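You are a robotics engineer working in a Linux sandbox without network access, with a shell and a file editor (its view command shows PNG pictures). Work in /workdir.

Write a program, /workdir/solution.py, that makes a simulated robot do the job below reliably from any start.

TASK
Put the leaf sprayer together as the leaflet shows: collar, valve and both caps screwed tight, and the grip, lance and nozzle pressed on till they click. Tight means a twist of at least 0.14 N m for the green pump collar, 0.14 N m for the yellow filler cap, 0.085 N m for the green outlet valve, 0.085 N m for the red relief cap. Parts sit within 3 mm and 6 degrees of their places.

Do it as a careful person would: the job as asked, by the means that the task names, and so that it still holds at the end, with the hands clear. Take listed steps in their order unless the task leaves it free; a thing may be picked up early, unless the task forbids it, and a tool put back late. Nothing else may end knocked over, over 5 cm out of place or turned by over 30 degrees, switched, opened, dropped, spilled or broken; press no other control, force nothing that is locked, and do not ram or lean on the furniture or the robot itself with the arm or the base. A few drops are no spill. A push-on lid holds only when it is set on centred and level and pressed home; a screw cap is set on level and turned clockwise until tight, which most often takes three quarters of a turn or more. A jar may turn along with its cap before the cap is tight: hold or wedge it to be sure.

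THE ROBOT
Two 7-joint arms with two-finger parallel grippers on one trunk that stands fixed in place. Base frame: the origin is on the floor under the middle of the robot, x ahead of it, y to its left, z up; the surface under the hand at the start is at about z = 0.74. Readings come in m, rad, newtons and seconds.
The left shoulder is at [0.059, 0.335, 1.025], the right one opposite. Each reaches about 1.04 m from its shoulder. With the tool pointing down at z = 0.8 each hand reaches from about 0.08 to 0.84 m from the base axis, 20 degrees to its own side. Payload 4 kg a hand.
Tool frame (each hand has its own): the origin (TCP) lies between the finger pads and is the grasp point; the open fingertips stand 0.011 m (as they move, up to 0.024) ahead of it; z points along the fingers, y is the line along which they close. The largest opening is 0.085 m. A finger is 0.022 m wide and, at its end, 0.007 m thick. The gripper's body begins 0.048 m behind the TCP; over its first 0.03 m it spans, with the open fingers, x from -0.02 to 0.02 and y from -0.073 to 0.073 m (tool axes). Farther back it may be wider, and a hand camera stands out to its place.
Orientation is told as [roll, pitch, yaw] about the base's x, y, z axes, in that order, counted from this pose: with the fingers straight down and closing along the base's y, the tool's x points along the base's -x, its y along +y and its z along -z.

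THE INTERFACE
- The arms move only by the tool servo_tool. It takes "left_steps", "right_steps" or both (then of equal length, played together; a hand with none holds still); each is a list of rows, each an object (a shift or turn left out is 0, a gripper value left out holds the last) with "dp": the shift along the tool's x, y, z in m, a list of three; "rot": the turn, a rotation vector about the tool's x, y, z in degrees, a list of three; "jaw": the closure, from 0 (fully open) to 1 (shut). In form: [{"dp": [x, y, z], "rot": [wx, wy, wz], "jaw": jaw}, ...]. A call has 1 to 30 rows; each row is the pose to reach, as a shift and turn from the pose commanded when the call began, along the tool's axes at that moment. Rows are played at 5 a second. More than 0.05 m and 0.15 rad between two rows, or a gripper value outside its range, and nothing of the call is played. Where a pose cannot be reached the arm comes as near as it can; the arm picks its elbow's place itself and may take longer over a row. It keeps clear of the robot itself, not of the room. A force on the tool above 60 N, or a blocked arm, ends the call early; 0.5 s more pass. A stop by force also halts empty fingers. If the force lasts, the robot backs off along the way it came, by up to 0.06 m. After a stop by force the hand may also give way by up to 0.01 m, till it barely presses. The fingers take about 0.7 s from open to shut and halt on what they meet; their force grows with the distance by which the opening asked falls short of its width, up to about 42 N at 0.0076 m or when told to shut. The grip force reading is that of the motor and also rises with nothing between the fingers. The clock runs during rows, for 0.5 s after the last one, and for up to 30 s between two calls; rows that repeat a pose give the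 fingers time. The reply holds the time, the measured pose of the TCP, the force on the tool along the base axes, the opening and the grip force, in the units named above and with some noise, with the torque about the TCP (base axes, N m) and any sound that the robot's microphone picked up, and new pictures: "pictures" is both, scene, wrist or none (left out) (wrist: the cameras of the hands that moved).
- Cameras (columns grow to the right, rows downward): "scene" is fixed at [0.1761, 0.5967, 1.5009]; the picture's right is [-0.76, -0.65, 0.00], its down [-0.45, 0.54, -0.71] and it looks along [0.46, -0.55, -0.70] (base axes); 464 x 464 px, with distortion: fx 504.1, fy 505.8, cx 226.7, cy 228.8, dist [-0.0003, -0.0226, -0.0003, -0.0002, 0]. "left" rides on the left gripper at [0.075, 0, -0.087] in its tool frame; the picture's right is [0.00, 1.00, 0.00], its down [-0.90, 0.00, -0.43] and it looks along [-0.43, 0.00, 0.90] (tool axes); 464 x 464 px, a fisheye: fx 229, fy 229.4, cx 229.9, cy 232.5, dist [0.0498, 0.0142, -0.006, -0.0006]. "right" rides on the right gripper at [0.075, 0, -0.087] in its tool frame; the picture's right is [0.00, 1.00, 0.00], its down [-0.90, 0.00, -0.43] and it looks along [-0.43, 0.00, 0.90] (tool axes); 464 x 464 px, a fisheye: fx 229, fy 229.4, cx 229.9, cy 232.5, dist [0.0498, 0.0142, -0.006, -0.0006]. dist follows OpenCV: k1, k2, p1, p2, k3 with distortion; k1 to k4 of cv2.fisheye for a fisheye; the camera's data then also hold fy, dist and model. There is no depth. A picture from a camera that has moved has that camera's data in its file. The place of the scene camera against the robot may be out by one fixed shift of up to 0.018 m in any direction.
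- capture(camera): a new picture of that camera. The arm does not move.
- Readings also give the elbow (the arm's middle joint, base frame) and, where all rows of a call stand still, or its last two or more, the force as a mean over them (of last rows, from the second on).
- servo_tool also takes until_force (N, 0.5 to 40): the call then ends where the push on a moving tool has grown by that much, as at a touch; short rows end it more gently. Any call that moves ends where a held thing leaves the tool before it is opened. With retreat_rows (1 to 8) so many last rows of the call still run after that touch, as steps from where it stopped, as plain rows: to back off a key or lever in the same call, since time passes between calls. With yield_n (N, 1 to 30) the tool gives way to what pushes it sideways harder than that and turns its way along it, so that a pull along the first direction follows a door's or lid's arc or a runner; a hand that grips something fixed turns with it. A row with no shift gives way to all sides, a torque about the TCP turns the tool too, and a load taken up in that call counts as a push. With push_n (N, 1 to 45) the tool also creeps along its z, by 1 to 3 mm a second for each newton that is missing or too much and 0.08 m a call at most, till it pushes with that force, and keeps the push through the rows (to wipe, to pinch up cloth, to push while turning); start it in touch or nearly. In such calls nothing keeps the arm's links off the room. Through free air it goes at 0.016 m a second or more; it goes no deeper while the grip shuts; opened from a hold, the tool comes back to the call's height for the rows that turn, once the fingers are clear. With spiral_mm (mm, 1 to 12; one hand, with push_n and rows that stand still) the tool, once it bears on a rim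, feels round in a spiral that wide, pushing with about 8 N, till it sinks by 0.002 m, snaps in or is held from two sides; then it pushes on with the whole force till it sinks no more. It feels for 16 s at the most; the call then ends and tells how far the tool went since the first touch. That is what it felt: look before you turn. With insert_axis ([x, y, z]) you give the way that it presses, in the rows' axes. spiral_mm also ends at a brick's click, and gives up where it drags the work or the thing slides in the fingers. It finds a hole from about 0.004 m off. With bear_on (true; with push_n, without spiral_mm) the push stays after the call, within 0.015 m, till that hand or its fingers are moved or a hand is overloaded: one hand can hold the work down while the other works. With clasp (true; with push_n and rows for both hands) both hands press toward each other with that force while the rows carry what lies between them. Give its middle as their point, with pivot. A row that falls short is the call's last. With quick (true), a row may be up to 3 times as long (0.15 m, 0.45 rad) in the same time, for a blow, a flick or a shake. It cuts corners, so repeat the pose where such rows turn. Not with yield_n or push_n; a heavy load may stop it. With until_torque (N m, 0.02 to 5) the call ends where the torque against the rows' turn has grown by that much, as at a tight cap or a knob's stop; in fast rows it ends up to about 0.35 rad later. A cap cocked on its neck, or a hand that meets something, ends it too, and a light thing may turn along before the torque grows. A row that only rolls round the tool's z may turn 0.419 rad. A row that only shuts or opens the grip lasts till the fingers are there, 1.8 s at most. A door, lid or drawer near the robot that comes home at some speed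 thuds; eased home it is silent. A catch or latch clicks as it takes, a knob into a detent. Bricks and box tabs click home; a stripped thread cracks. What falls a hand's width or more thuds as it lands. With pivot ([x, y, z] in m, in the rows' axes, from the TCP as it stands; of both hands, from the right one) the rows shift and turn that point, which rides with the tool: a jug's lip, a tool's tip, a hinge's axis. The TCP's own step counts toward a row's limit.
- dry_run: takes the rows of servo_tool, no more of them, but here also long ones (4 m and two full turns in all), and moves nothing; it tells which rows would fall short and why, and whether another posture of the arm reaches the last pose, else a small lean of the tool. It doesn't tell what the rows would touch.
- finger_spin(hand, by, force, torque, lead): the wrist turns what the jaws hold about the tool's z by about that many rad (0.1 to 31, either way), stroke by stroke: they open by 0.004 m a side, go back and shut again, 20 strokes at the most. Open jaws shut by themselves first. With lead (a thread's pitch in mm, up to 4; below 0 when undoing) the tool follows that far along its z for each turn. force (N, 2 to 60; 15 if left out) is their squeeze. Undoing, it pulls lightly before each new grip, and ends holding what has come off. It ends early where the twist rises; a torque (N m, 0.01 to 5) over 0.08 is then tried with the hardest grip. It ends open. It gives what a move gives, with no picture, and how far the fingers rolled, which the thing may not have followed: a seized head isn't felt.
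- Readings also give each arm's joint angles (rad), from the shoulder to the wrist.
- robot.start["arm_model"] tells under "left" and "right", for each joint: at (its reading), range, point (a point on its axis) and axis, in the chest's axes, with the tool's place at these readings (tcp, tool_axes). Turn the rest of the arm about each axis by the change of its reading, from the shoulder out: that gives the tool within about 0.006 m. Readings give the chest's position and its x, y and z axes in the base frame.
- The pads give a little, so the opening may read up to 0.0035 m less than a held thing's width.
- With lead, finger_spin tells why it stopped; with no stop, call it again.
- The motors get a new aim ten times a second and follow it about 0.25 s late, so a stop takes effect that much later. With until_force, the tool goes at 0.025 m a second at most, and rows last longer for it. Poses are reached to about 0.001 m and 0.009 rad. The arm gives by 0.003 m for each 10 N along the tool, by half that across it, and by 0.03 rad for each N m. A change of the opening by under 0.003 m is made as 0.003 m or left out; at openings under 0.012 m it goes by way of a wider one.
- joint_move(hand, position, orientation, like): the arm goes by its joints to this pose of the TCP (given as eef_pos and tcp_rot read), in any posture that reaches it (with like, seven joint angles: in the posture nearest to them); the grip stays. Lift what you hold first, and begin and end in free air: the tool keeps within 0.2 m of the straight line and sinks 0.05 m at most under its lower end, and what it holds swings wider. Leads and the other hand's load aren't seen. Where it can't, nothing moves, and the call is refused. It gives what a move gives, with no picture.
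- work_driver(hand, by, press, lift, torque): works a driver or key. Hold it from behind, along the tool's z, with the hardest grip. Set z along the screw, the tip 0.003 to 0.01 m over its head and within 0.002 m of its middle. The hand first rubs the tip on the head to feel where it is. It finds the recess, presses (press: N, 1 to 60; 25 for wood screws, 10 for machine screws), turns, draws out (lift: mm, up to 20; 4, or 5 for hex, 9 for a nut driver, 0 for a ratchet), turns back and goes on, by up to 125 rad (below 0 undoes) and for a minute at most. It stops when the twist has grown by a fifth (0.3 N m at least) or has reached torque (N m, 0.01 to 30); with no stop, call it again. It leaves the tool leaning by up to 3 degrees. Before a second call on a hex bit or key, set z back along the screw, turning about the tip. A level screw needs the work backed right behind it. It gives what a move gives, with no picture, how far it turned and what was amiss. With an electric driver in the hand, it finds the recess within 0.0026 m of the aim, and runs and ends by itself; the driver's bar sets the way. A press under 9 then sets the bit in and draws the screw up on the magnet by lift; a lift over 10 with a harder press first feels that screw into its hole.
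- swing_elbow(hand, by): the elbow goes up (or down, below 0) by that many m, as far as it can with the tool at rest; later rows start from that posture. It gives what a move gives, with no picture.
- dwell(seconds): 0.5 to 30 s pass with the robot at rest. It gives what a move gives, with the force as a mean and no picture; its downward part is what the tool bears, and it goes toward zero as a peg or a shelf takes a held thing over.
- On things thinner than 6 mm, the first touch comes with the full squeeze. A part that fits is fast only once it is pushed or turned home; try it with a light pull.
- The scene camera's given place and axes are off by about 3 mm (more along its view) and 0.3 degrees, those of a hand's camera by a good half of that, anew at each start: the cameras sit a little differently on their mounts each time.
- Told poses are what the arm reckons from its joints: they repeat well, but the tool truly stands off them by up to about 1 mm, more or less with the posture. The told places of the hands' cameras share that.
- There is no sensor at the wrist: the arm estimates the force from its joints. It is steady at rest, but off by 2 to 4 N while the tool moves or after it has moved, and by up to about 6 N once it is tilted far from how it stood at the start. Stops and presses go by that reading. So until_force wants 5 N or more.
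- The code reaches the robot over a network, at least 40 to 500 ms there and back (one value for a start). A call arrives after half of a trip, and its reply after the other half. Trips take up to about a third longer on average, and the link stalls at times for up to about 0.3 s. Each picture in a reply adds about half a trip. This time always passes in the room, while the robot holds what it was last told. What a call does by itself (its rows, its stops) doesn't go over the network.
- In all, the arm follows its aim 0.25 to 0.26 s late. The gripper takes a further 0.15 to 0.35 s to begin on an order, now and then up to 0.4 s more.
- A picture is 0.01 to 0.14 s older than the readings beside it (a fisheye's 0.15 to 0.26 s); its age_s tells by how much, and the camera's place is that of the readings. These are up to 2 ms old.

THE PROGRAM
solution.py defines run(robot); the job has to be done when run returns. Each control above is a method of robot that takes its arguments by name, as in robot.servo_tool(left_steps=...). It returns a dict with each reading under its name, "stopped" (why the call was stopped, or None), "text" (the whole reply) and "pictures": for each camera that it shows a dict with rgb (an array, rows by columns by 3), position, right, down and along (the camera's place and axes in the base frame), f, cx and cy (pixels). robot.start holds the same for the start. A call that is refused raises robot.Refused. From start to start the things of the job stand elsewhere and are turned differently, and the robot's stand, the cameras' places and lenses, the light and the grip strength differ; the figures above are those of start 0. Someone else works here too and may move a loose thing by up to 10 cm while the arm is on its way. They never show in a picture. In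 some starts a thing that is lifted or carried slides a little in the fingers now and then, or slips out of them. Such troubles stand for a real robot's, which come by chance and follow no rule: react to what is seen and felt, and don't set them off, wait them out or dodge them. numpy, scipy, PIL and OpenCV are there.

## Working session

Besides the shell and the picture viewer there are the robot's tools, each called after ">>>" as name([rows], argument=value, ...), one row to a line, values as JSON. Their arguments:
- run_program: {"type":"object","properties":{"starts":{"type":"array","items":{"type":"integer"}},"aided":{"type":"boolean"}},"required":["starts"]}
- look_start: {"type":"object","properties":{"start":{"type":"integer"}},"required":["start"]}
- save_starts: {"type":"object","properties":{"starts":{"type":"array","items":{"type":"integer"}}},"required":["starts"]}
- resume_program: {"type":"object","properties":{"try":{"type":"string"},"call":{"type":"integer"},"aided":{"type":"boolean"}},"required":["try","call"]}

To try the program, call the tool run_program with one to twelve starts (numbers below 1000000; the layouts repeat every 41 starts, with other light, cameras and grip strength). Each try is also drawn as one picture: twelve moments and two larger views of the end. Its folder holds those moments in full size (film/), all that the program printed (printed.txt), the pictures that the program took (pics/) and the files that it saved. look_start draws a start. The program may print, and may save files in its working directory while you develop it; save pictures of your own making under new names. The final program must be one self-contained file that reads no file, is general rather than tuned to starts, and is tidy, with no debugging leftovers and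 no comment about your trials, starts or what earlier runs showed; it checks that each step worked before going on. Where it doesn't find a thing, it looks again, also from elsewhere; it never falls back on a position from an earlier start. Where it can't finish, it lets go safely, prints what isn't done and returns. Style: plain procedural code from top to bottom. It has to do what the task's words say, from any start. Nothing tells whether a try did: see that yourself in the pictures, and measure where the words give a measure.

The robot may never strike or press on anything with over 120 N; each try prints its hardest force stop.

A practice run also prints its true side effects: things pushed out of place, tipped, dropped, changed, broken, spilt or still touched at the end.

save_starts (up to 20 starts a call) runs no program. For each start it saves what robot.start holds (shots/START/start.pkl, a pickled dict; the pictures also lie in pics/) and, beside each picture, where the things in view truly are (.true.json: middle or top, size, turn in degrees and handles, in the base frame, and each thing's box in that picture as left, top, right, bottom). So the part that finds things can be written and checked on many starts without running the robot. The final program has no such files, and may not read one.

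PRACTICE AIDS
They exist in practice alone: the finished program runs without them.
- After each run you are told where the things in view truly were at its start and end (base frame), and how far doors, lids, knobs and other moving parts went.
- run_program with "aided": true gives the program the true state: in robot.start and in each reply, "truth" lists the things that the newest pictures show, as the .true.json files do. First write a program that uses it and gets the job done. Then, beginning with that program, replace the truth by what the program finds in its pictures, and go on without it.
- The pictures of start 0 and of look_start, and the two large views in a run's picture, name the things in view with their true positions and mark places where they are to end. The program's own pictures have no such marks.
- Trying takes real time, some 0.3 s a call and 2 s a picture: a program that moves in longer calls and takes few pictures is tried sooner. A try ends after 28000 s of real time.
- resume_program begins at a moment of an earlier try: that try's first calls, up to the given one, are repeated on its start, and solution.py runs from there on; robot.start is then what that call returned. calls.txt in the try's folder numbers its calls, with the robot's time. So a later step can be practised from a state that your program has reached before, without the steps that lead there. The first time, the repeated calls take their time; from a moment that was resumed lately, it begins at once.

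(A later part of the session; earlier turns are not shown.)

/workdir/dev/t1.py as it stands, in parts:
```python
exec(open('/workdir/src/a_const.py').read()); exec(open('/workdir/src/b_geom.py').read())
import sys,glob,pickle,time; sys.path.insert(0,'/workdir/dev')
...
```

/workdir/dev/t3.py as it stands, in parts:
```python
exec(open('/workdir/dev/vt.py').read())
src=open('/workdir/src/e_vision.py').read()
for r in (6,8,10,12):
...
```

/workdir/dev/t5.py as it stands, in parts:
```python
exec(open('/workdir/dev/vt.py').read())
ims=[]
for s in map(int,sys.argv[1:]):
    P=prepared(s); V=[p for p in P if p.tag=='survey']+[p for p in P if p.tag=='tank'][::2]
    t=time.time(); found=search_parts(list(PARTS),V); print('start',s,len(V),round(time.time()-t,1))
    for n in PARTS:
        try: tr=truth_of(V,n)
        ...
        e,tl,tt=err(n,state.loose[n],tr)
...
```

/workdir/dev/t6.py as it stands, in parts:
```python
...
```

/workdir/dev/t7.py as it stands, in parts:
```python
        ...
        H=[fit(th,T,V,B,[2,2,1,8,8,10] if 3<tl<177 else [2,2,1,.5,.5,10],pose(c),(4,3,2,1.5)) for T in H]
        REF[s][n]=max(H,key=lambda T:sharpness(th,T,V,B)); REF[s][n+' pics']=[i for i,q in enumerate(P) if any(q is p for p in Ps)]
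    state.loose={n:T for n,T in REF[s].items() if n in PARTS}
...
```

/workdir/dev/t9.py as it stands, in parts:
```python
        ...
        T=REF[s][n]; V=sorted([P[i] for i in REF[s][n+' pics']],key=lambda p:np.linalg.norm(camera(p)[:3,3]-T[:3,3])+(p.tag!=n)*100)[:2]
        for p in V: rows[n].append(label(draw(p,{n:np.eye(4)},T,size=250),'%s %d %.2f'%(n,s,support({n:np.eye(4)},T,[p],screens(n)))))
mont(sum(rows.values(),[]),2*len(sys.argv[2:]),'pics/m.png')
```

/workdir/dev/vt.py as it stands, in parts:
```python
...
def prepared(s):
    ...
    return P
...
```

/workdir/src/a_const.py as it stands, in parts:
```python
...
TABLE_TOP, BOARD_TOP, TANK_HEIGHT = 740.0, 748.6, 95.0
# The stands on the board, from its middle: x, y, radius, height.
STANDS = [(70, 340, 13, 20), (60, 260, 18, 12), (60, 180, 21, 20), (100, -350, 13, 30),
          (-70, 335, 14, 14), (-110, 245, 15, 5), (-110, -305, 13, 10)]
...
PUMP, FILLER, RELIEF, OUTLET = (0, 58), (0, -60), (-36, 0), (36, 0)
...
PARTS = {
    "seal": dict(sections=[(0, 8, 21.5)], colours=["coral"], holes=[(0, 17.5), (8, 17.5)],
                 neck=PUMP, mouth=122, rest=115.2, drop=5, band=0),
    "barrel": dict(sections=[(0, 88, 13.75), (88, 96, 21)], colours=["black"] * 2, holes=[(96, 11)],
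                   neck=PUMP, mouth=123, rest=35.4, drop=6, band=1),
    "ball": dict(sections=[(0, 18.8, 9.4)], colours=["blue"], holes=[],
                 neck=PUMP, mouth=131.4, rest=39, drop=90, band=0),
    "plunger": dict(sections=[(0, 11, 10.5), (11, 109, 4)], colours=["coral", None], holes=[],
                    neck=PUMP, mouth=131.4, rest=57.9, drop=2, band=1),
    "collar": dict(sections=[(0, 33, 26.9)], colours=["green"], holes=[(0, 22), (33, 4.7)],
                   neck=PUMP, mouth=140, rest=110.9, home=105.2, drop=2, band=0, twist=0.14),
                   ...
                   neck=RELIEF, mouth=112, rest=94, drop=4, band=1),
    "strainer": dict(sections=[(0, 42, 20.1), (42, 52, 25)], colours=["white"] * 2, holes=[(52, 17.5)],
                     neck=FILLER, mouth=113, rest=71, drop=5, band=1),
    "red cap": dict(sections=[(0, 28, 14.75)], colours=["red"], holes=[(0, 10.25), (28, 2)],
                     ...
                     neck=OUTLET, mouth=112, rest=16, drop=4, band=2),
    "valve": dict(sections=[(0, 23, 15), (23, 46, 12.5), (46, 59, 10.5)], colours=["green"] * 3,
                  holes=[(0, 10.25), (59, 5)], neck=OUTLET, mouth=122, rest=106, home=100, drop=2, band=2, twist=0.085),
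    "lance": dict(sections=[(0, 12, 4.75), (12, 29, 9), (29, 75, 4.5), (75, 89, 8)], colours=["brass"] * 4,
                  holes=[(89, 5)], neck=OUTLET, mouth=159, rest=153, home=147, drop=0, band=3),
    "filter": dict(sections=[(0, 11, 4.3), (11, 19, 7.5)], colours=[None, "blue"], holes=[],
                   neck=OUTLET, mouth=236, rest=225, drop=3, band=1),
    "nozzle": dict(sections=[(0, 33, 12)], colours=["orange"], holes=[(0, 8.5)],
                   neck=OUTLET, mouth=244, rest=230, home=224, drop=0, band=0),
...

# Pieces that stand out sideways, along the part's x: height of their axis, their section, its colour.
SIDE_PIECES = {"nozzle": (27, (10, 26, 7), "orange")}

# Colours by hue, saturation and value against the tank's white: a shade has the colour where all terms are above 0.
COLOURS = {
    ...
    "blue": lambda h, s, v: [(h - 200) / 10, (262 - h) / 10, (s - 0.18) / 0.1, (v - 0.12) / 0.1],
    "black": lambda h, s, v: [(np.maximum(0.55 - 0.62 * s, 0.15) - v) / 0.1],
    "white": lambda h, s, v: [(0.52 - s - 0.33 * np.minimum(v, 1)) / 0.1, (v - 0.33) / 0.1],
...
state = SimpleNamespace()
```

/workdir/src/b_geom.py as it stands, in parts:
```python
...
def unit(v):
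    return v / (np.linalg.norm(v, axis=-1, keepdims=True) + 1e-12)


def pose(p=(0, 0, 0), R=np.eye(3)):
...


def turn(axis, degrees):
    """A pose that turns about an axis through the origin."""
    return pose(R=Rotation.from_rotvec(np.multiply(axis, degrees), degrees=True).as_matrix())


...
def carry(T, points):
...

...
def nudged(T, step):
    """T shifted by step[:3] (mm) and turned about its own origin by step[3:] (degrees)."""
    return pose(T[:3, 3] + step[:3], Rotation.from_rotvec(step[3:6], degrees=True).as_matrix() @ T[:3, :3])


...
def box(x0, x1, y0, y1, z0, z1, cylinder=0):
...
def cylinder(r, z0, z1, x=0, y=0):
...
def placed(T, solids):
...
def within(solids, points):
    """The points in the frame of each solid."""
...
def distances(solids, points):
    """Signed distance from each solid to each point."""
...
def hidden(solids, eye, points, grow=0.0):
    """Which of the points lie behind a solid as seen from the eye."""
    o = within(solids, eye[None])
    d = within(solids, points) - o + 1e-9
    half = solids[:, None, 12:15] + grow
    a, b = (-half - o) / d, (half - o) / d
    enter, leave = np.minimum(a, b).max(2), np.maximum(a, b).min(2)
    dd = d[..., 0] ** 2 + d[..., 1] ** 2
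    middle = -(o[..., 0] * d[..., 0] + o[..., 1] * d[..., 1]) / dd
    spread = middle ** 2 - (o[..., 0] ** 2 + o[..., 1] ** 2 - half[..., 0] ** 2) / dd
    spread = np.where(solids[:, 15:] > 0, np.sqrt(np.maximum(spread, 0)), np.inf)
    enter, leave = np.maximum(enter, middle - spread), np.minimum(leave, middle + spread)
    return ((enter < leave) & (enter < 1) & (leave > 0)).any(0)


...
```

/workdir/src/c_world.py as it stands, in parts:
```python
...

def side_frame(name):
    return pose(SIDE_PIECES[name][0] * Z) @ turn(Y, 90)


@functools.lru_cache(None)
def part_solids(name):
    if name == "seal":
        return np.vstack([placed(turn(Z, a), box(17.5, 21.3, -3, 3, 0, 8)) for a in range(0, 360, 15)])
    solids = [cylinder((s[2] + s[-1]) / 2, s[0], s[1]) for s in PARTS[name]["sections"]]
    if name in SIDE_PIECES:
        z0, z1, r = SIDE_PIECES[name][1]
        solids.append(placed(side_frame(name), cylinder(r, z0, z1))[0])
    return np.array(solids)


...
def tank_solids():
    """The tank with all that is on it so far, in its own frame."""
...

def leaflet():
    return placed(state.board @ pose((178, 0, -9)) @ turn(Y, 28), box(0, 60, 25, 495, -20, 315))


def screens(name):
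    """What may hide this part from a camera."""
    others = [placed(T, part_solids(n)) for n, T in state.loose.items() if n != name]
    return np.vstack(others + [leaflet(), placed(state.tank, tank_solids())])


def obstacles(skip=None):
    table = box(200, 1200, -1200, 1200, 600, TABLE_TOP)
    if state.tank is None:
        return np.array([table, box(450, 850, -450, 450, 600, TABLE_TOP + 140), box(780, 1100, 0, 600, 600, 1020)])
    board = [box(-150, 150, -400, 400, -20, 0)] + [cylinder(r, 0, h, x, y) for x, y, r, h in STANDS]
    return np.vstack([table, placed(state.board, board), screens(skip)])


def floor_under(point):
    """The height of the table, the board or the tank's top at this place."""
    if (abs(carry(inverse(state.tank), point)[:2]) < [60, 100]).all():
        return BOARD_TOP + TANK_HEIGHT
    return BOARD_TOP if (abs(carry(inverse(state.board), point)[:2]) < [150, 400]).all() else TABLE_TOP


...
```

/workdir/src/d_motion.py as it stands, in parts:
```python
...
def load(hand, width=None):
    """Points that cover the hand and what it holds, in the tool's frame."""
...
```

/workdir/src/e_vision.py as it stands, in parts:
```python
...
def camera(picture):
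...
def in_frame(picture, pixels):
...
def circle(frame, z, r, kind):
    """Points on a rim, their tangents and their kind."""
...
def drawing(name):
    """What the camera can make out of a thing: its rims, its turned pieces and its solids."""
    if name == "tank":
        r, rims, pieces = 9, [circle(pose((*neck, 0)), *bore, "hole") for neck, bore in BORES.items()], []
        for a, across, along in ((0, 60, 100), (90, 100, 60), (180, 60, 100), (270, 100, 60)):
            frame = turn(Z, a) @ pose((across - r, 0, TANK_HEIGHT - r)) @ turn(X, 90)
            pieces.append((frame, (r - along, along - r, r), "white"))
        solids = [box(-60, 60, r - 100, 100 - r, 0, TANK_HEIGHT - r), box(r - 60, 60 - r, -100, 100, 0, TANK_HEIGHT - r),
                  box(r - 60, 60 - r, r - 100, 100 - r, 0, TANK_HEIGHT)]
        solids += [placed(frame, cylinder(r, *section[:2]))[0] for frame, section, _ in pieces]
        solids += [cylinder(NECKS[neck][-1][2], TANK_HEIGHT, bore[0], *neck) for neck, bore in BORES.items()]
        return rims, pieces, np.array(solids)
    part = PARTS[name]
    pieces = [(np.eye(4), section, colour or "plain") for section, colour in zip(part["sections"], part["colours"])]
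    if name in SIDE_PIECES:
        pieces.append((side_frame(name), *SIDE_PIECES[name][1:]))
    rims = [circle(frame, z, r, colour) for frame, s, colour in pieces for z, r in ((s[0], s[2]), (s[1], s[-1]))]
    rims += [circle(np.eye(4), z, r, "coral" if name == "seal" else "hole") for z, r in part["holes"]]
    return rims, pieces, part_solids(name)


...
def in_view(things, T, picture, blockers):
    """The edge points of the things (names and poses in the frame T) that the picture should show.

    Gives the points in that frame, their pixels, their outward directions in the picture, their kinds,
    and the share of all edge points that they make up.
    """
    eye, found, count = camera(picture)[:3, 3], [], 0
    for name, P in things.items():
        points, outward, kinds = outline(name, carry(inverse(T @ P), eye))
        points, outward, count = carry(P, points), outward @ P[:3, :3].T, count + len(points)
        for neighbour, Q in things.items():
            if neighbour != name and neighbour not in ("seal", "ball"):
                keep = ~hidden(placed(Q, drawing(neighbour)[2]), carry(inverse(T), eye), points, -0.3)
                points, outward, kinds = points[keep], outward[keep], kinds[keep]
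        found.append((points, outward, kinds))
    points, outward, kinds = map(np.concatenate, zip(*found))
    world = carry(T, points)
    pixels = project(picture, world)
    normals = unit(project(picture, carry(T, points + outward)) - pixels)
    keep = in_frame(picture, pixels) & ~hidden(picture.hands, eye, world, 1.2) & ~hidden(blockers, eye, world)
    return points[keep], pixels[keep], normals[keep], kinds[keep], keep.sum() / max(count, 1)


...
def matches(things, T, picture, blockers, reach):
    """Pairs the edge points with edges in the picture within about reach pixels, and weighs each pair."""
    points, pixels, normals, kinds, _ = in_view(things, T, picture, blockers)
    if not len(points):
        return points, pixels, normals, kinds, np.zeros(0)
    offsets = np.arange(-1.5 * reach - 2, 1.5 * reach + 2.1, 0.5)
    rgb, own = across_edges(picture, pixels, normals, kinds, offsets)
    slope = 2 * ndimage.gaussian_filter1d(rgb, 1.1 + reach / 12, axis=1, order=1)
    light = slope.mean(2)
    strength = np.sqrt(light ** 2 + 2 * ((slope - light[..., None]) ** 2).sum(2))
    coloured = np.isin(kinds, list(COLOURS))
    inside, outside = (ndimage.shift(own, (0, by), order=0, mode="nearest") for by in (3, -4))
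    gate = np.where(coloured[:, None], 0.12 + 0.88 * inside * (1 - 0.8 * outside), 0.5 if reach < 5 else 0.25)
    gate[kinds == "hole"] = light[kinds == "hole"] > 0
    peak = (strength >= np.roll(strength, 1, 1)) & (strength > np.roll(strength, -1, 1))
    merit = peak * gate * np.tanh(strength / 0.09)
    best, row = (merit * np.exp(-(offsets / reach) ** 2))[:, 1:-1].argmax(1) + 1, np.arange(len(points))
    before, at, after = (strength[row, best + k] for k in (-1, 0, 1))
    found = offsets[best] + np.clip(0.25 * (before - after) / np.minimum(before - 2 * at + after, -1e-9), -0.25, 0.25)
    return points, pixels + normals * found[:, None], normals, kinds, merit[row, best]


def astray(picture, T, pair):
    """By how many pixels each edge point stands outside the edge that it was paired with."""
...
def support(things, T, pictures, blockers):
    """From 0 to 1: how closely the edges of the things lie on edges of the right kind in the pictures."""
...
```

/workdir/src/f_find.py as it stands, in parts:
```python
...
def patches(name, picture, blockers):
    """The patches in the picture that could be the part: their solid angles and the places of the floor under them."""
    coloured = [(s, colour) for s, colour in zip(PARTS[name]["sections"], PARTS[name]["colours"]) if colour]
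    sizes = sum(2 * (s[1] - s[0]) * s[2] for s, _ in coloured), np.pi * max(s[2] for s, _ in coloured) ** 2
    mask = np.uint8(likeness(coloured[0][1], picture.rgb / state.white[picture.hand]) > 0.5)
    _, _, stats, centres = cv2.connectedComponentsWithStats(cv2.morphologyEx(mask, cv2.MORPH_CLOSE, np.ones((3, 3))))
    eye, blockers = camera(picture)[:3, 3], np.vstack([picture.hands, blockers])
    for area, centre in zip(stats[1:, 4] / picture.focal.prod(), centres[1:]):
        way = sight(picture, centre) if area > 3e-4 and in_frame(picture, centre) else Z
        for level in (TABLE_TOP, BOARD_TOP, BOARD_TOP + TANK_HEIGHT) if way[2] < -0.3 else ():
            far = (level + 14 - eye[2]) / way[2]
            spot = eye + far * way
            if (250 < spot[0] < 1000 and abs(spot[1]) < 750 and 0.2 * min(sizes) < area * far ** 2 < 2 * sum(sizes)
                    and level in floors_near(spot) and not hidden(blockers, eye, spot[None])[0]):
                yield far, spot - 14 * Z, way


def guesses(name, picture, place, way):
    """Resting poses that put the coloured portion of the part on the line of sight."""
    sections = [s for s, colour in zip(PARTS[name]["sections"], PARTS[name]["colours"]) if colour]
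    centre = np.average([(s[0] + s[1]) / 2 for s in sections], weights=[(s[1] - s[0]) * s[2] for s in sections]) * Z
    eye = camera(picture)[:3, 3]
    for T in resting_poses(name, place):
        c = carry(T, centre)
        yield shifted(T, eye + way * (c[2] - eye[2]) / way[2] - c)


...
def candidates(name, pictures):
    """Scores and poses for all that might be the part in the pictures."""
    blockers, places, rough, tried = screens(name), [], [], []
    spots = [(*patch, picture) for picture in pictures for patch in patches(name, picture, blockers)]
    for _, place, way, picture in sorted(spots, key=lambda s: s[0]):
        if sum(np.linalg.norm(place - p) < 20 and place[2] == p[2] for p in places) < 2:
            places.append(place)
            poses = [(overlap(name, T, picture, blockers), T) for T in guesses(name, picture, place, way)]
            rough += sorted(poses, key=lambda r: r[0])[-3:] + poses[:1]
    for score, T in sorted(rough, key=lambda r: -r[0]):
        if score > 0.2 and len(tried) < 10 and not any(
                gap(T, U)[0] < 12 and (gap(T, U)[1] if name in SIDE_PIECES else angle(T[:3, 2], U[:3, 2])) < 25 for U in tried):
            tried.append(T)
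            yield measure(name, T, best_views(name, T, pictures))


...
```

View /workdir/pics/m.png

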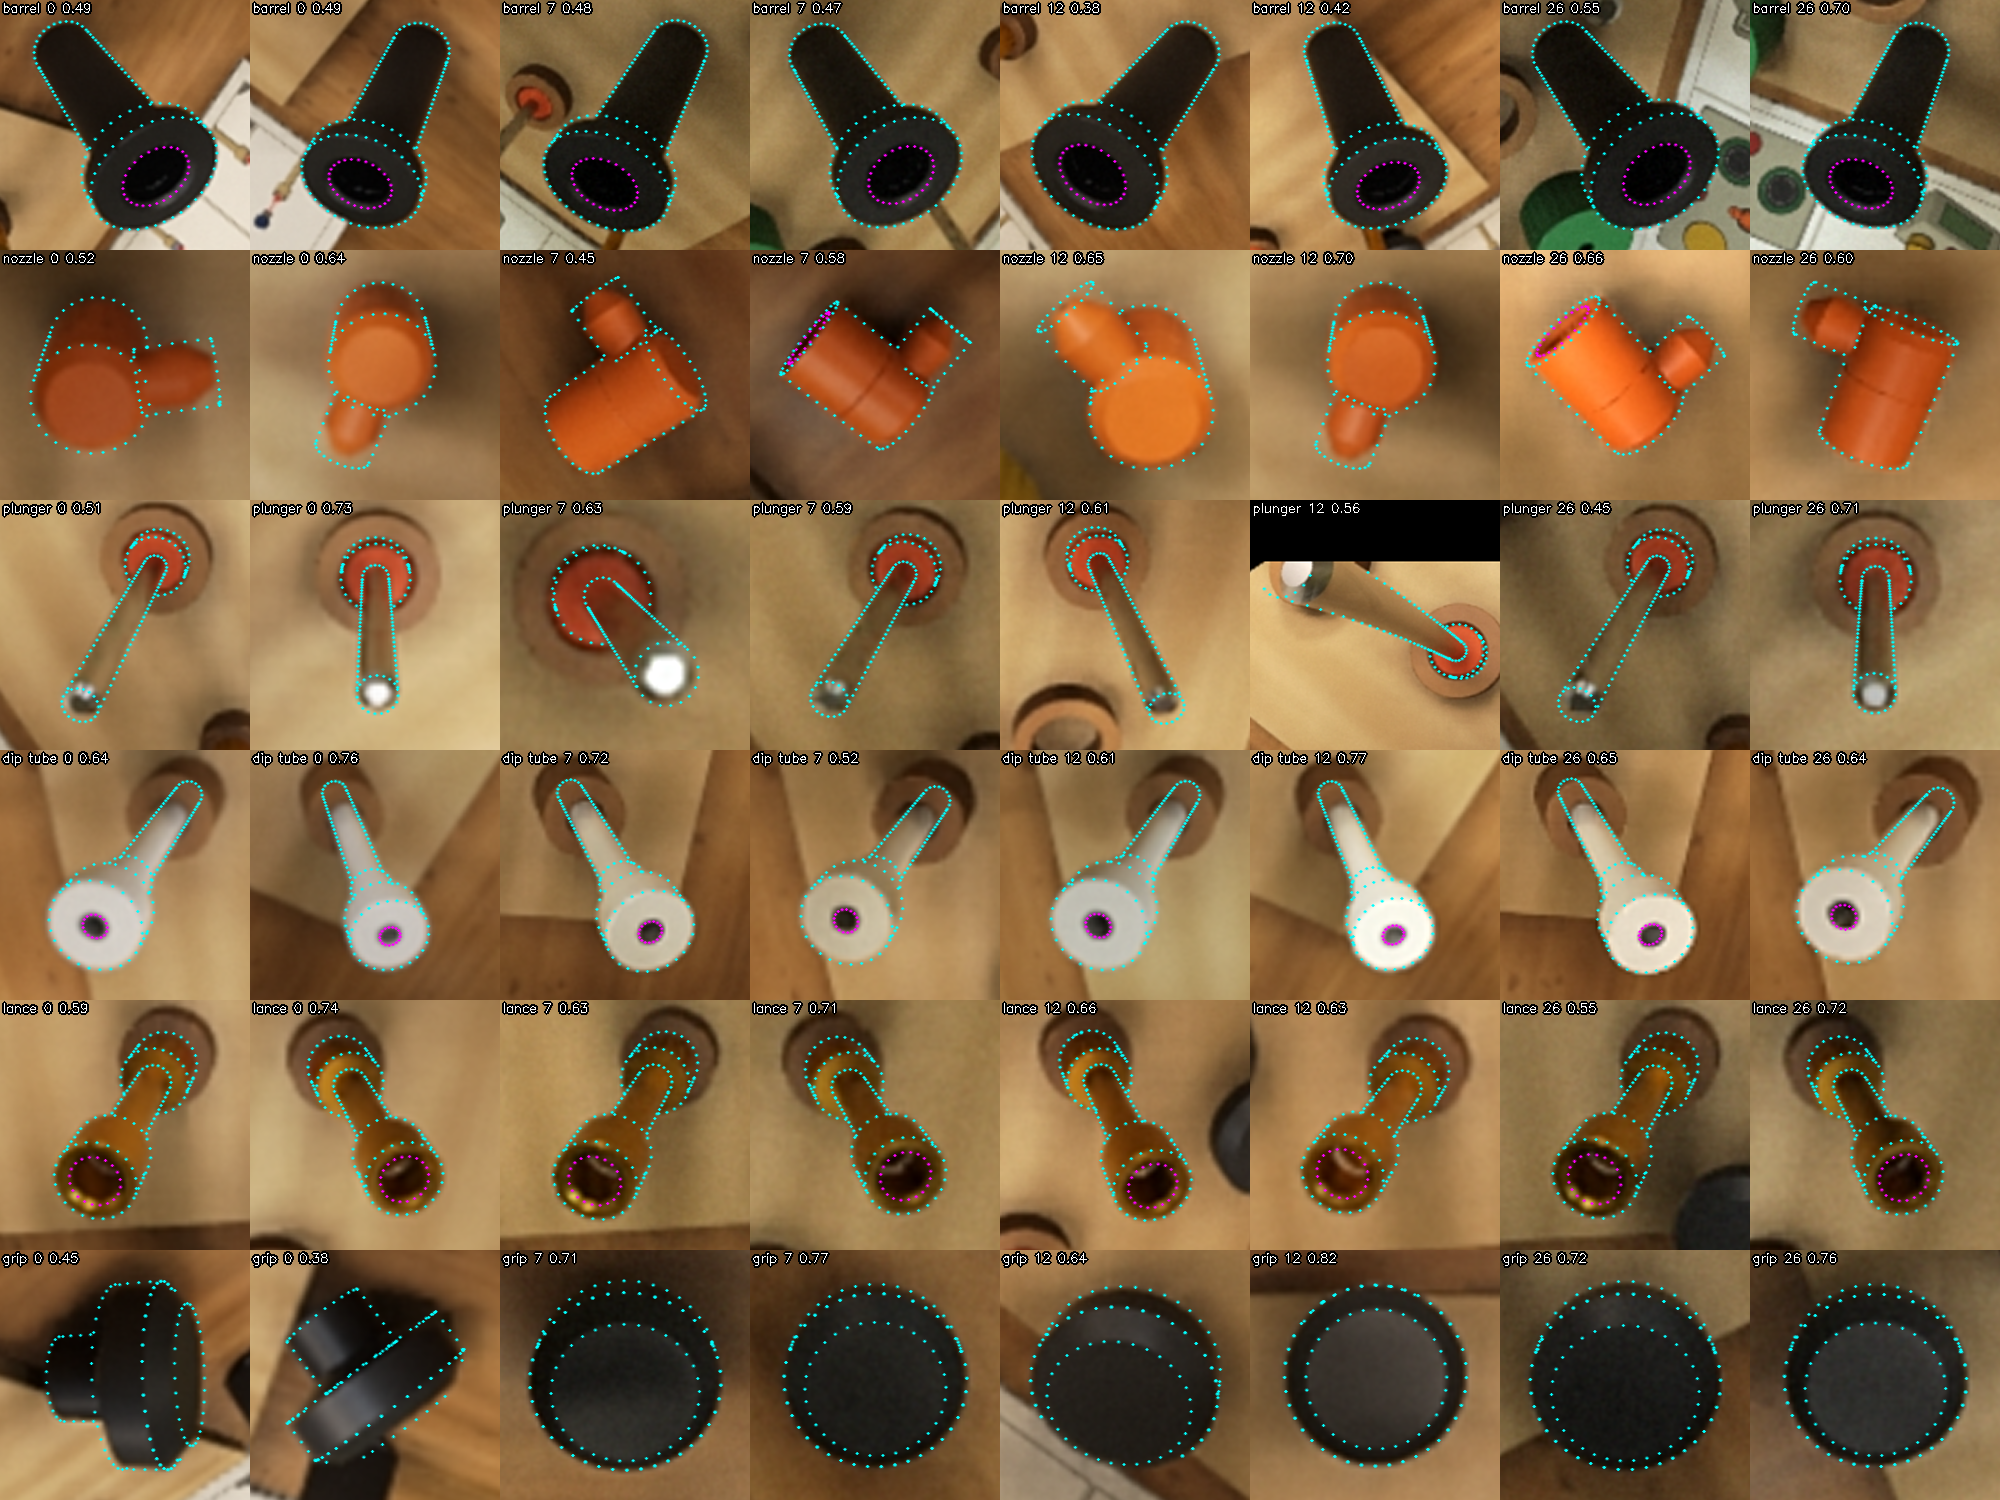

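```bash
cd /workdir && sed -i '/^COLOURS\[/d' dev/t7.py && python3 - <<'E'
s=open('src/a_const.py').read()
s=s.replace('''"nozzle": dict(sections=[(0, 33, 12)], colours=["orange"],''','''"nozzle": dict(sections=[(0, 32, 12), (32, 34, 12, 10)], colours=["orange"] * 2,''')
a=s.index('# Pieces that stand out'); b=s.index('# Colours by')
s=s[:a]+'''# The nozzle's spout points along its x: the height of the spout's axis, and its sections.
SPOUT_HEIGHT, SPOUT = 26, [(10, 21, 6.5), (21, 26, 6.5, 3)]

'''+s[b:]
s=s.replace('''sections=[(0, 11, 10.5), (11, 109, 4)], colours=["coral", None]''','''sections=[(0, 11, 10.5), (11, 107, 4), (107, 109, 4, 2.5)], colours=["coral", None, None]''')
open('src/a_const.py','w').write(s)
s=open('src/c_world.py').read()
a=s.index('def side_frame'); b=s.index('@functools.lru_cache(None)\ndef part_skin')
s=s[:a]+'''def turned_pieces(name):
    """The frame, the section and the colour of each turned piece of a part."""
    pieces = [(np.eye(4), s, colour or "plain") for s, colour in zip(PARTS[name]["sections"], PARTS[name]["colours"])]
    return pieces + [(pose(SPOUT_HEIGHT * Z) @ turn(Y, 90), s, "orange") for s in SPOUT if name == "nozzle"]


@functools.lru_cache(None)
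def part_solids(name):
    if name == "seal":
        return np.vstack([placed(turn(Z, a), box(17.5, 21.3, -3, 3, 0, 8)) for a in range(0, 360, 15)])
    return np.vstack([placed(frame, cylinder((s[2] + s[-1]) / 2, s[0], s[1])) for frame, s, _ in turned_pieces(name)])


'''+s[b:]
open('src/c_world.py','w').write(s)
s=open('src/e_vision.py').read()
a=s.index('    part = PARTS[name]\n'); b=s.index('    return rims, pieces, part_solids')
s=s[:a]+'''    pieces = turned_pieces(name)
    rims = [circle(frame, z, r, colour) for frame, s, colour in pieces for z, r in ((s[0], s[2]), (s[1], s[-1]))[len(s) - 3:]]
    rims += [circle(np.eye(4), z, r, "coral" if name == "seal" else "hole") for z, r in PARTS[name]["holes"]]
'''+s[b:]
open('src/e_vision.py','w').write(s)
s=open('src/f_find.py').read()
s=s.replace('name in SIDE_PIECES','name == "nozzle"')
open('src/f_find.py','w').write(s)
E
python3 dev/t7.py; cat > dev/t10.py <<'E'
exec(open('/workdir/dev/vt.py').read())
REF=pickle.load(open('/workdir/dev/ref.pkl','rb'))[0]
D={}
for s in REF:
    P=prepared(s)
    for n in PARTS:
        if n not in REF[s]: continue
        T=REF[s][n]
        for p in [P[i] for i in REF[s][n+' pics'] if P[i].tag==n]:
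            pr=matches({n:np.eye(4)},T,p,screens(n),2); r=astray(p,T,pr); k=np.linalg.norm(carry(T,pr[0])-camera(p)[:3,3],axis=1)/229
            for pt,kind,w,rr,kk in zip(pr[0],pr[3],pr[4],r,k):
                rad=round(np.hypot(pt[0],pt[1]),1); z=round(pt[2],1)
                if n=='ball': key=(0,'s')
                elif n=='nozzle' and rad>12.05: key=(99,'spout%d'%(pt[0]>21.5))
                else: key=(z if any(abs(z-e)<.01 for sec in PARTS[n]['sections'] for e in sec[:2]) else 'limb',rad if sum(abs(rad-x)<.11 for sec in PARTS[n]['sections'] for x in sec[2:]) or kind=='hole' or n=='seal' else -1)
                D.setdefault(n,{}).setdefault((*key,kind[0] if kind in('hole','inner','plain') else 'C'),[]).append((w,rr*kk))
for n,d in D.items():
    print(n,' | '.join('%s r%s %s n%d w%.2f %+.2f'%(*k,len(v),np.mean([x[0] for x in v]),np.median([x[1] for x in v if x[0]>.15] or [9])) for k,v in sorted(d.items(),key=lambda kv:str(kv[0])) if len(v)>40))
E
python3 dev/t10.py
```

```text
seal limb r21.5 C n90 w0.83 +0.12 | 0.0 r17.5 C n367 w0.55 +0.25 | 0.0 r21.5 C n285 w0.73 +0.24 | 8.0 r17.5 C n272 w0.75 -0.11 | 8.0 r17.5 i n304 w0.46 -0.55 | 8.0 r21.5 C n507 w0.83 +0.17 | 8.0 r21.5 i n149 w0.44 +0.14
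barrel limb r13.8 C n693 w0.41 +0.11 | limb r21.0 C n96 w0.74 +0.35 | 0.0 r13.8 C n228 w0.53 +0.62 | 88.0 r13.8 i n88 w0.13 +0.06 | 88.0 r21.0 C n214 w0.47 +0.42 | 88.0 r21.0 i n171 w0.16 +0.58 | 96.0 r11.0 h n280 w0.51 +0.54 | 96.0 r21.0 C n391 w0.82 +0.20 | 96.0 r21.0 i n146 w0.24 +0.32
ball 0 rs C n416 w0.89 +0.22
plunger limb r10.5 C n128 w0.70 +0.25 | limb r4.0 i n298 w0.35 +0.23 | limb r4.0 p n598 w0.29 +0.12 | 0.0 r10.5 C n220 w0.74 +0.24 | 107.0 r4.0 i n86 w0.39 -0.25 | 107.0 r4.0 p n209 w0.40 +0.13 | 109.0 r2.5 i n195 w0.45 -0.16 | 109.0 r2.5 p n77 w0.45 +0.46 | 11.0 r10.5 C n246 w0.69 -0.21 | 11.0 r10.5 i n127 w0.42 -0.09 | 11.0 r4.0 i n177 w0.35 -0.19
collar limb r26.9 C n276 w0.65 +0.40 | 0.0 r26.9 C n238 w0.34 +0.31 | 33.0 r26.9 C n521 w0.81 +0.18 | 33.0 r26.9 i n181 w0.34 -0.02 | 33.0 r4.7 h n300 w0.87 +0.23
grip limb r20.0 C n96 w0.70 +0.19 | 14.0 r20.0 C n278 w0.49 +0.40 | 24.0 r20.0 C n412 w0.81 +0.09 | 24.0 r20.0 i n177 w0.24 +0.78 | 29.0 r15.0 i n483 w0.22 +0.02
poppet limb r9.5 C n96 w0.81 +0.31 | 0.0 r5.5 C n119 w0.46 +0.39 | 18.0 r9.5 C n181 w0.61 +0.36 | 28.0 r9.5 C n282 w0.82 +0.64 | 28.0 r9.5 i n134 w0.41 -0.60
strainer limb r20.1 C n322 w0.55 +0.13 | limb r25.0 C n96 w0.69 +0.09 | 0.0 r20.1 C n344 w0.64 +1.25 | 0.0 r20.1 i n107 w0.37 +0.77 | 42.0 r20.1 i n163 w0.38 -0.06 | 42.0 r25.0 C n200 w0.55 +0.47 | 42.0 r25.0 i n221 w0.38 -0.31 | 52.0 r17.5 h n288 w0.90 +0.09 | 52.0 r25.0 C n418 w0.89 +0.09 | 52.0 r25.0 i n131 w0.40 -0.06
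red cap limb r14.7 C n45 w0.67 +0.11 | limb r14.8 C n243 w0.73 +0.04 | 0.0 r14.8 C n242 w0.38 +0.08 | 28.0 r14.8 C n354 w0.77 -0.06 | 28.0 r14.8 i n142 w0.39 +0.10 | 28.0 r2.0 h n256 w0.91 +0.20
yellow cap limb r29.5 C n256 w0.78 +0.13 | 0.0 r29.5 C n297 w0.60 +0.41 | 27.0 r29.5 C n640 w0.82 +0.23 | 27.0 r29.5 i n192 w0.42 +0.17
dip tube limb r4.5 C n698 w0.59 +0.12 | limb r9.5 C n96 w0.92 +0.15 | 0.0 r4.5 C n177 w0.05 +9.00 | 106.0 r2.5 h n272 w0.99 -0.25 | 106.0 r9.5 C n277 w0.96 +0.06 | 106.0 r9.5 i n139 w0.37 +0.16 | 80.0 r5.6 C n90 w0.64 +0.02 | 80.0 r5.6 i n78 w0.15 +0.29 | 96.0 r9.5 C n160 w0.65 +0.18 | 96.0 r9.5 i n63 w0.16 +0.91
valve limb r10.5 C n120 w0.77 -0.16 | limb r12.5 C n222 w0.74 -0.18 | limb r15.0 C n224 w0.78 +0.16 | 0.0 r10.2 h n200 w0.72 -0.63 | 0.0 r15.0 C n312 w0.72 +0.28 | 0.0 r15.0 i n91 w0.37 +0.16 | 23.0 r12.5 i n142 w0.22 +0.64 | 23.0 r15.0 C n144 w0.55 +1.44 | 23.0 r15.0 i n186 w0.19 +0.64 | 46.0 r10.5 i n108 w0.18 +0.08 | 46.0 r12.5 C n134 w0.58 +0.74 | 46.0 r12.5 i n152 w0.16 +0.43 | 59.0 r10.5 C n248 w0.80 +0.02 | 59.0 r5.0 h n52 w0.50 -0.25
lance limb r4.5 C n160 w0.72 +0.23 | limb r4.5 i n166 w0.27 -0.09 | limb r8.0 C n160 w0.80 +0.24 | limb r9.0 C n160 w0.53 +0.57 | 12.0 r9.0 C n209 w0.27 +0.52 | 29.0 r4.5 i n177 w0.27 -0.43 | 29.0 r9.0 C n200 w0.65 +0.18 | 29.0 r9.0 i n136 w0.30 -0.21 | 75.0 r8.0 C n151 w0.75 +0.29 | 75.0 r8.0 i n62 w0.15 +0.68 | 89.0 r5.0 h n320 w0.73 +0.40 | 89.0 r8.0 C n256 w0.84 +0.19 | 89.0 r8.0 i n128 w0.32 -0.19
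filter limb r7.5 C n96 w0.95 -0.37 | 0.0 r4.3 p n81 w0.43 +0.12 | 11.0 r7.5 C n199 w0.86 -0.03 | 19.0 r7.5 C n248 w0.94 -0.31 | 19.0 r7.5 i n100 w0.46 +0.62
nozzle limb r12.0 C n257 w0.81 +0.12 | 99 rspout0 C n247 w0.67 +0.02 | 99 rspout0 i n122 w0.27 +0.35 | 99 rspout1 C n112 w0.69 +0.15 | 0.0 r12.0 C n256 w0.71 +0.35 | 0.0 r12.0 i n62 w0.41 +0.48 | 0.0 r8.5 h n150 w0.75 -0.27 | 32.0 r12.0 C n150 w0.83 +0.10 | 32.0 r12.0 i n177 w0.32 -0.08 | 34.0 r10.0 C n61 w0.73 +0.40 | 34.0 r10.0 i n203 w0.31 -0.46Traceback (most recent call last):
  File "/workdir/dev/t7.py", line 15, in <module>
    H=sorted(H,key=lambda T:-backing(th,T,V,B))[:3]
      ~~~~~~^^^^^^^^^^^^^^^^^^^^^^^^^^^^^^^^^^^
  File "/workdir/dev/t7.py", line 15, in <lambda>
    H=sorted(H,key=lambda T:-backing(th,T,V,B))[:3]
                             ^^^^^^^
NameError: name 'backing' is not defined
```

```bash
cd /workdir && python3 - <<'E'
s=open('src/a_const.py').read()
s=s.replace('0.55 - 0.62 * s, 0.15','0.55 - 0.58 * s, 0.22').replace('(11, 19, 7.5)','(11, 19, 7.9)').replace('(0, 33, 26.9)','(0, 33, 26.7)')
s=s.replace('''sections=[(0, 42, 20.1), (42, 52, 25)], colours=["white"] * 2''','''sections=[(0, 3, 18, 20), (3, 42, 20), (42, 52, 25)], colours=["white"] * 3''').replace('mouth=113, rest=71, drop=5, band=1','mouth=113, rest=71, drop=5, band=2')
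s=s.replace('''sections=[(0, 23, 15), (23, 46, 12.5), (46, 59, 10.5)], colours=["green"] * 3''','''sections=[(0, 20, 15), (20, 24, 15, 12.6), (24, 45, 12.6), (45, 59, 10.6)], colours=["green"] * 4''').replace('''holes=[(0, 10.25), (59, 5)], neck=OUTLET, mouth=122, rest=106, home=100, drop=2, band=2''','''holes=[(0, 10.7), (59, 5.2)], neck=OUTLET, mouth=122, rest=106, home=100, drop=2, band=3''')
s=s.replace('(60, 260, 18, 12)','(60, 260, 19, 10)')
open('src/a_const.py','w').write(s)
s=open('src/c_world.py').read()
a=s.index('def leaflet'); b=s.index('def floor_under')
s=s[:a]+'''def screens(name):
    """What may hide this part from a camera: the leaflet, the stands, the tank and the other parts."""
    leaflet = placed(pose((178, 0, -9)) @ turn(Y, 28), box(0, 60, 25, 495, -20, 315))
    fixed = np.vstack([leaflet] + [cylinder(r, 0, h, x, y) for x, y, r, h in STANDS])
    others = [placed(T, part_solids(n)) for n, T in state.loose.items() if n != name]
    return np.vstack([placed(state.board, fixed), placed(state.tank, tank_solids())] + others)


def obstacles(skip=None):
    """All that the hands keep clear of. Till the tank is found, that is the whole space where it may stand."""
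    table = box(200, 1200, -1200, 1200, 600, TABLE_TOP)
    if state.tank is None:
        return np.array([table, box(400, 900, -600, 600, 600, TABLE_TOP + 140), box(770, 1100, -100, 600, 600, 1020)])
    return np.vstack([table, placed(state.board, box(-150, 150, -400, 400, -20, 0)), screens(skip)])


'''+s[b:]
open('src/c_world.py','w').write(s)
s=open('dev/t7.py').read().replace('backing(','support(').replace('sharpness(','support(')
open('dev/t7.py','w').write(s)
E
(python3 dev/t7.py; python3 dev/t5.py 0 7 9 12) & python3 dev/t5.py 18 19 26 29 > /tmp/b.txt; wait; cat /tmp/b.txt
```

```text
start 0 12 52.9
   grip [ 0.8 -0.9  0.2] 53 55 good 0.57 bad [(0.48, 5.0, 90.0), (0.43, 1.0, 0.0)]
   filter [ 0.4 -0.   0.3] 0 0 good 0.74 bad [(0.79, 416.0, 0.0), (0.63, 416.0, 179.0)]
start 7 12 65.8
   barrel [ 0.2  0.2 -0.4] 0 0 good 0.55 bad [(0.44, 147.0, 158.0), (0.21, 47.0, 86.0)]
   nozzle MISSING [(0.41, 2.0, 90.0), (0.37, 2.0, 89.0), (0.36, 3.0, 92.0), (0.35, 2.0, 90.0)] 90
start 9 11 69.0
   grip [-0.3  0.4  0.2] 0 0 good 0.84 bad [(0.81, 9.0, 179.0), (0.64, 2.0, 30.0)]
   poppet [-0.2 -0.4 -0.2] 0 0 good 0.46 bad [(0.37, 8.0, 64.0), (0.35, 2.0, 179.0)]
   strainer [-2.8  1.5 -1.1] 0 0 good 0.79 bad [(0.49, 8.0, 179.0), (0.4, 9.0, 83.0)]
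   dip tube MISSING [(0.3, 803.0, 97.0), (0.3, 803.0, 97.0), (0.27, 802.0, 86.0), (0.22, 37.0, 173.0)] 0
   lance MISSING [(0.28, 315.0, 0.0), (0.24, 307.0, 166.0), (0.16, 640.0, 107.0), (0.15, 652.0, 68.0)] 0
start 12 12 53.5
   plunger MISSING [(0.32, 65.0, 92.0), (0.24, 66.0, 92.0), (0.22, 477.0, 0.0), (0.2, 519.0, 80.0)] 0
   grip [0.9 0.1 0. ] 0 0 good 0.78 bad [(0.7, 8.0, 173.0), (0.69, 4.0, 53.0)]
   nozzle [ 7.1  7.8 -0.4] 0 0 good [] bad [(0.66, 10.0, 0.0), (0.54, 13.0, 0.0)]
start 18 12 49.7
   grip [1.5 0.9 0.2] 0 0 good 0.86 bad [(0.78, 6.0, 53.0), (0.77, 9.0, 177.0)]
   dip tube MISSING [(0.27, 612.0, 179.0), (0.26, 165.0, 86.0), (0.22, 165.0, 97.0), (0.21, 112.0, 101.0)] 0
   filter [0.3 0.2 0.4] 180 180 good 0.81 bad [(0.72, 613.0, 71.0), (0.72, 610.0, 0.0)]
start 19 11 70.8
   seal [-1.2  1.2 -2.9] 15 16 good 0.74 bad []
   barrel [-0.6 -0.3 -2.5] 86 85 good 0.6 bad [(0.43, 214.0, 164.0), (0.23, 219.0, 13.0)]
   plunger [-0.2 -0.2  0.1] 0 0 good 0.58 bad [(0.28, 64.0, 92.0), (0.25, 477.0, 0.0)]
   poppet [-0.  -0.3 -0.5] 0 0 good 0.61 bad [(0.47, 679.0, 90.0), (0.4, 3.0, 170.0)]
   dip tube [-1.   0.6 -0.3] 180 0 good [] bad [(0.48, 1.0, 179.0), (0.22, 70.0, 40.0)]
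   lance MISSING [(0.29, 222.0, 179.0), (0.29, 221.0, 0.0), (0.25, 238.0, 67.0), (0.18, 942.0, 91.0)] 0
   filter [-0.6  1.2  0.2] 0 0 good 0.79 bad [(0.77, 399.0, 0.0), (0.62, 398.0, 175.0)]
start 26 12 57.4
   ball [ 0.8 -0.3  0.4] 0 88 good [] bad [(0.87, 0.0, 0.0), (0.56, 460.0, 0.0)]
   grip [1.5 1.2 0.1] 0 0 good 0.82 bad [(0.76, 5.0, 52.0), (0.75, 8.0, 179.0)]
   filter [-0.7  1.5  0.1] 0 0 good 0.7 bad [(0.69, 462.0, 17.0), (0.66, 465.0, 71.0)]
   nozzle [-0.5  1.3 -0.5] 90 90 good 0.72 bad [(0.71, 10.0, 90.0), (0.58, 10.0, 0.0)]
start 29 10 57.8
   barrel [-1.2  0.4  1. ] 86 86 good 0.58 bad [(0.28, 26.0, 30.0), (0.21, 45.0, 13.0)]
   grip [ 0.  -0.1  0.4] 0 0 good 0.72 bad [(0.69, 10.0, 179.0), (0.3, 308.0, 90.0)]
   lance [-1.  -0.6 -0.1] 0 0 good 0.55 bad [(0.48, 2.0, 179.0), (0.34, 166.0, 0.0)]
   nozzle [-0.4 -0.4  0. ] 90 90 good 0.8 bad [(0.76, 12.0, 90.0), (0.57, 14.0, 90.0)]
```

```bash
cd /workdir && python3 - <<'E'
s=open('src/b_geom.py').read()
s=s.replace('''    o = within(solids, eye[None])
    d = within(solids, points) - o + 1e-9
''','''    if len(solids) > 8 and len(points):
        centre = points.mean(0)
        spread = np.linalg.norm(points - centre, axis=1).max()
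        along = np.linspace(eye, centre, 16)
        room = np.linspace(0, spread, 16) + np.linalg.norm(centre - eye) / 30 + abs(grow) * 2
        solids = solids[(distances(solids, along) < room).any(1)]
    o = within(solids, eye[None])
    d = within(solids, points) - o + 1e-9
''')
s=s.replace('enter, leave = np.minimum(a, b).max(2), np.maximum(a, b).min(2)','''a, b = np.minimum(a, b).T, np.maximum(a, b).T
    enter, leave = np.maximum(np.maximum(a[0], a[1]), a[2]).T, np.minimum(np.minimum(b[0], b[1]), b[2]).T''')
s=s.replace('''    return v / (np.linalg.norm(v, axis=-1, keepdims=True) + 1e-12)''','''    return v / np.sqrt(np.square(v).sum(-1, keepdims=True) + 1e-24)''')
s=s.replace('''    return pose(R=Rotation.from_rotvec(np.multiply(axis, degrees), degrees=True).as_matrix())''','''    return pose(R=cv2.Rodrigues(np.radians(np.multiply(axis, degrees)))[0])''')
s=s.replace('''Rotation.from_rotvec(step[3:6], degrees=True).as_matrix() @ T[:3, :3])''','''turn(step[3:6], 1)[:3, :3] @ T[:3, :3])''')
open('src/b_geom.py','w').write(s)
s=open('src/f_find.py').read()
s=s.replace('not hidden(blockers, eye, spot[None])[0]','not hidden(blockers, eye, (spot - 25 * way)[None])[0]')
a=s.index('    sections = [s for s, colour in zip(PARTS[name]["sections"], PARTS[name]["colours"]) if colour]'); b=s.index('    eye = camera(picture)[:3, 3]\n    for T in resting_poses')
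s=s[:a]+'''    pieces = [(carry(frame, (s[0] + s[1]) / 2 * Z), (s[1] - s[0]) * s[2])
              for frame, s, colour in turned_pieces(name) if colour != "plain"]
    centre = sum(p * area for p, area in pieces) / sum(area for _, area in pieces)
'''+s[b:]
s=s.replace('[-3:] + poses[:1]','[-4:] + poses[:1]')
open('src/f_find.py','w').write(s)
s=open('src/e_vision.py').read()
s=s.replace('''    keep = in_frame(picture, pixels) & ~hidden(picture.hands, eye, world, 1.2) & ~hidden(blockers, eye, world)''','''    keep = in_frame(picture, pixels) & ~hidden(picture.hands, eye, world, 1.2) & ~hidden(blockers, eye, world)''')
s=s.replace('''    inside, outside = (ndimage.shift(own, (0, by), order=0, mode="nearest") for by in (3, -4))''','''    inside, outside = (own[:, np.clip(np.arange(len(offsets)) + by, 0, len(offsets) - 1)] for by in (-3, 4))''')
open('src/e_vision.py','w').write(s)
E
python3 -m cProfile -s tottime dev/t5.py 12 | head -32 & python3 dev/t6.py "nozzle,barrel,filter,strainer"; wait
```

```text
start 12 12 49.2
   plunger MISSING [(0.32, 65.0, 92.0), (0.24, 66.0, 92.0), (0.22, 477.0, 0.0), (0.2, 519.0, 80.0)] 0
   grip [0.9 0.1 0. ] 0 0 good 0.78 bad [(0.7, 8.0, 173.0), (0.69, 4.0, 53.0)]
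   filter [0.9 3.4 4.2] 90 0 good [] bad [(0.74, 533.0, 36.0), (0.71, 533.0, 42.0)]
         19146785 function calls (19121492 primitive calls) in 50.314 seconds

   Ordered by: internal time

   ncalls  tottime  percall  cumtime  percall filename:lineno(function)
   100597    7.462    0.000   15.873    0.000 b_geom.py:103(hidden)
    19967    4.322    0.000   17.807    0.001 e_vision.py:73(outline)
   741593    4.132    0.000    4.132    0.000 {method 'reduce' of 'numpy.ufunc' objects}
   243817    2.019    0.000    2.142    0.000 b_geom.py:80(within)
   409075    1.817    0.000    1.911    0.000 b_geom.py:24(carry)
   146223    1.631    0.000    2.530    0.000 function_base.py:26(linspace)
    77502    1.265    0.000    4.586    0.000 e_vision.py:17(project)
    18016    1.225    0.000    3.697    0.000 e_vision.py:129(across_edges)
    42623    1.175    0.000    3.372    0.000 b_geom.py:86(distances)
   139184    0.966    0.000    1.686    0.000 b_geom.py:5(unit)
    19967    0.949    0.000   32.639    0.002 e_vision.py:106(in_view)
    79363    0.917    0.000    1.236    0.000 _polynomial_impl.py:711(polyval)
    40014    0.811    0.000    2.500    0.000 numeric.py:1556(cross)
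   187914    0.785    0.000    1.734    0.000 _linalg.py:2623(norm)
     5540    0.772    0.000   14.423    0.003 e_vision.py:138(matches)
    18159    0.757    0.000    0.757    0.000 {split}
   324964    0.671    0.000    0.907    0.000 _twodim_base_impl.py:176(eye)
   114386    0.664    0.000    1.140    0.000 _shape_base_impl.py:1211(tile)
   180896    0.663    0.000    1.464    0.000 b_geom.py:20(inverse)
    18024    0.653    0.000    0.653    0.000 {remap}
    19185    0.641    0.000    0.817    0.000 _arraysetops_impl.py:908(_in1d)
   250602    0.592    0.000    0.924    0.000 numeric.py:1420(normalize_axis_tuple)
      965    0.507    0.001    2.690    0.003 f_find.py:69(patches)
```

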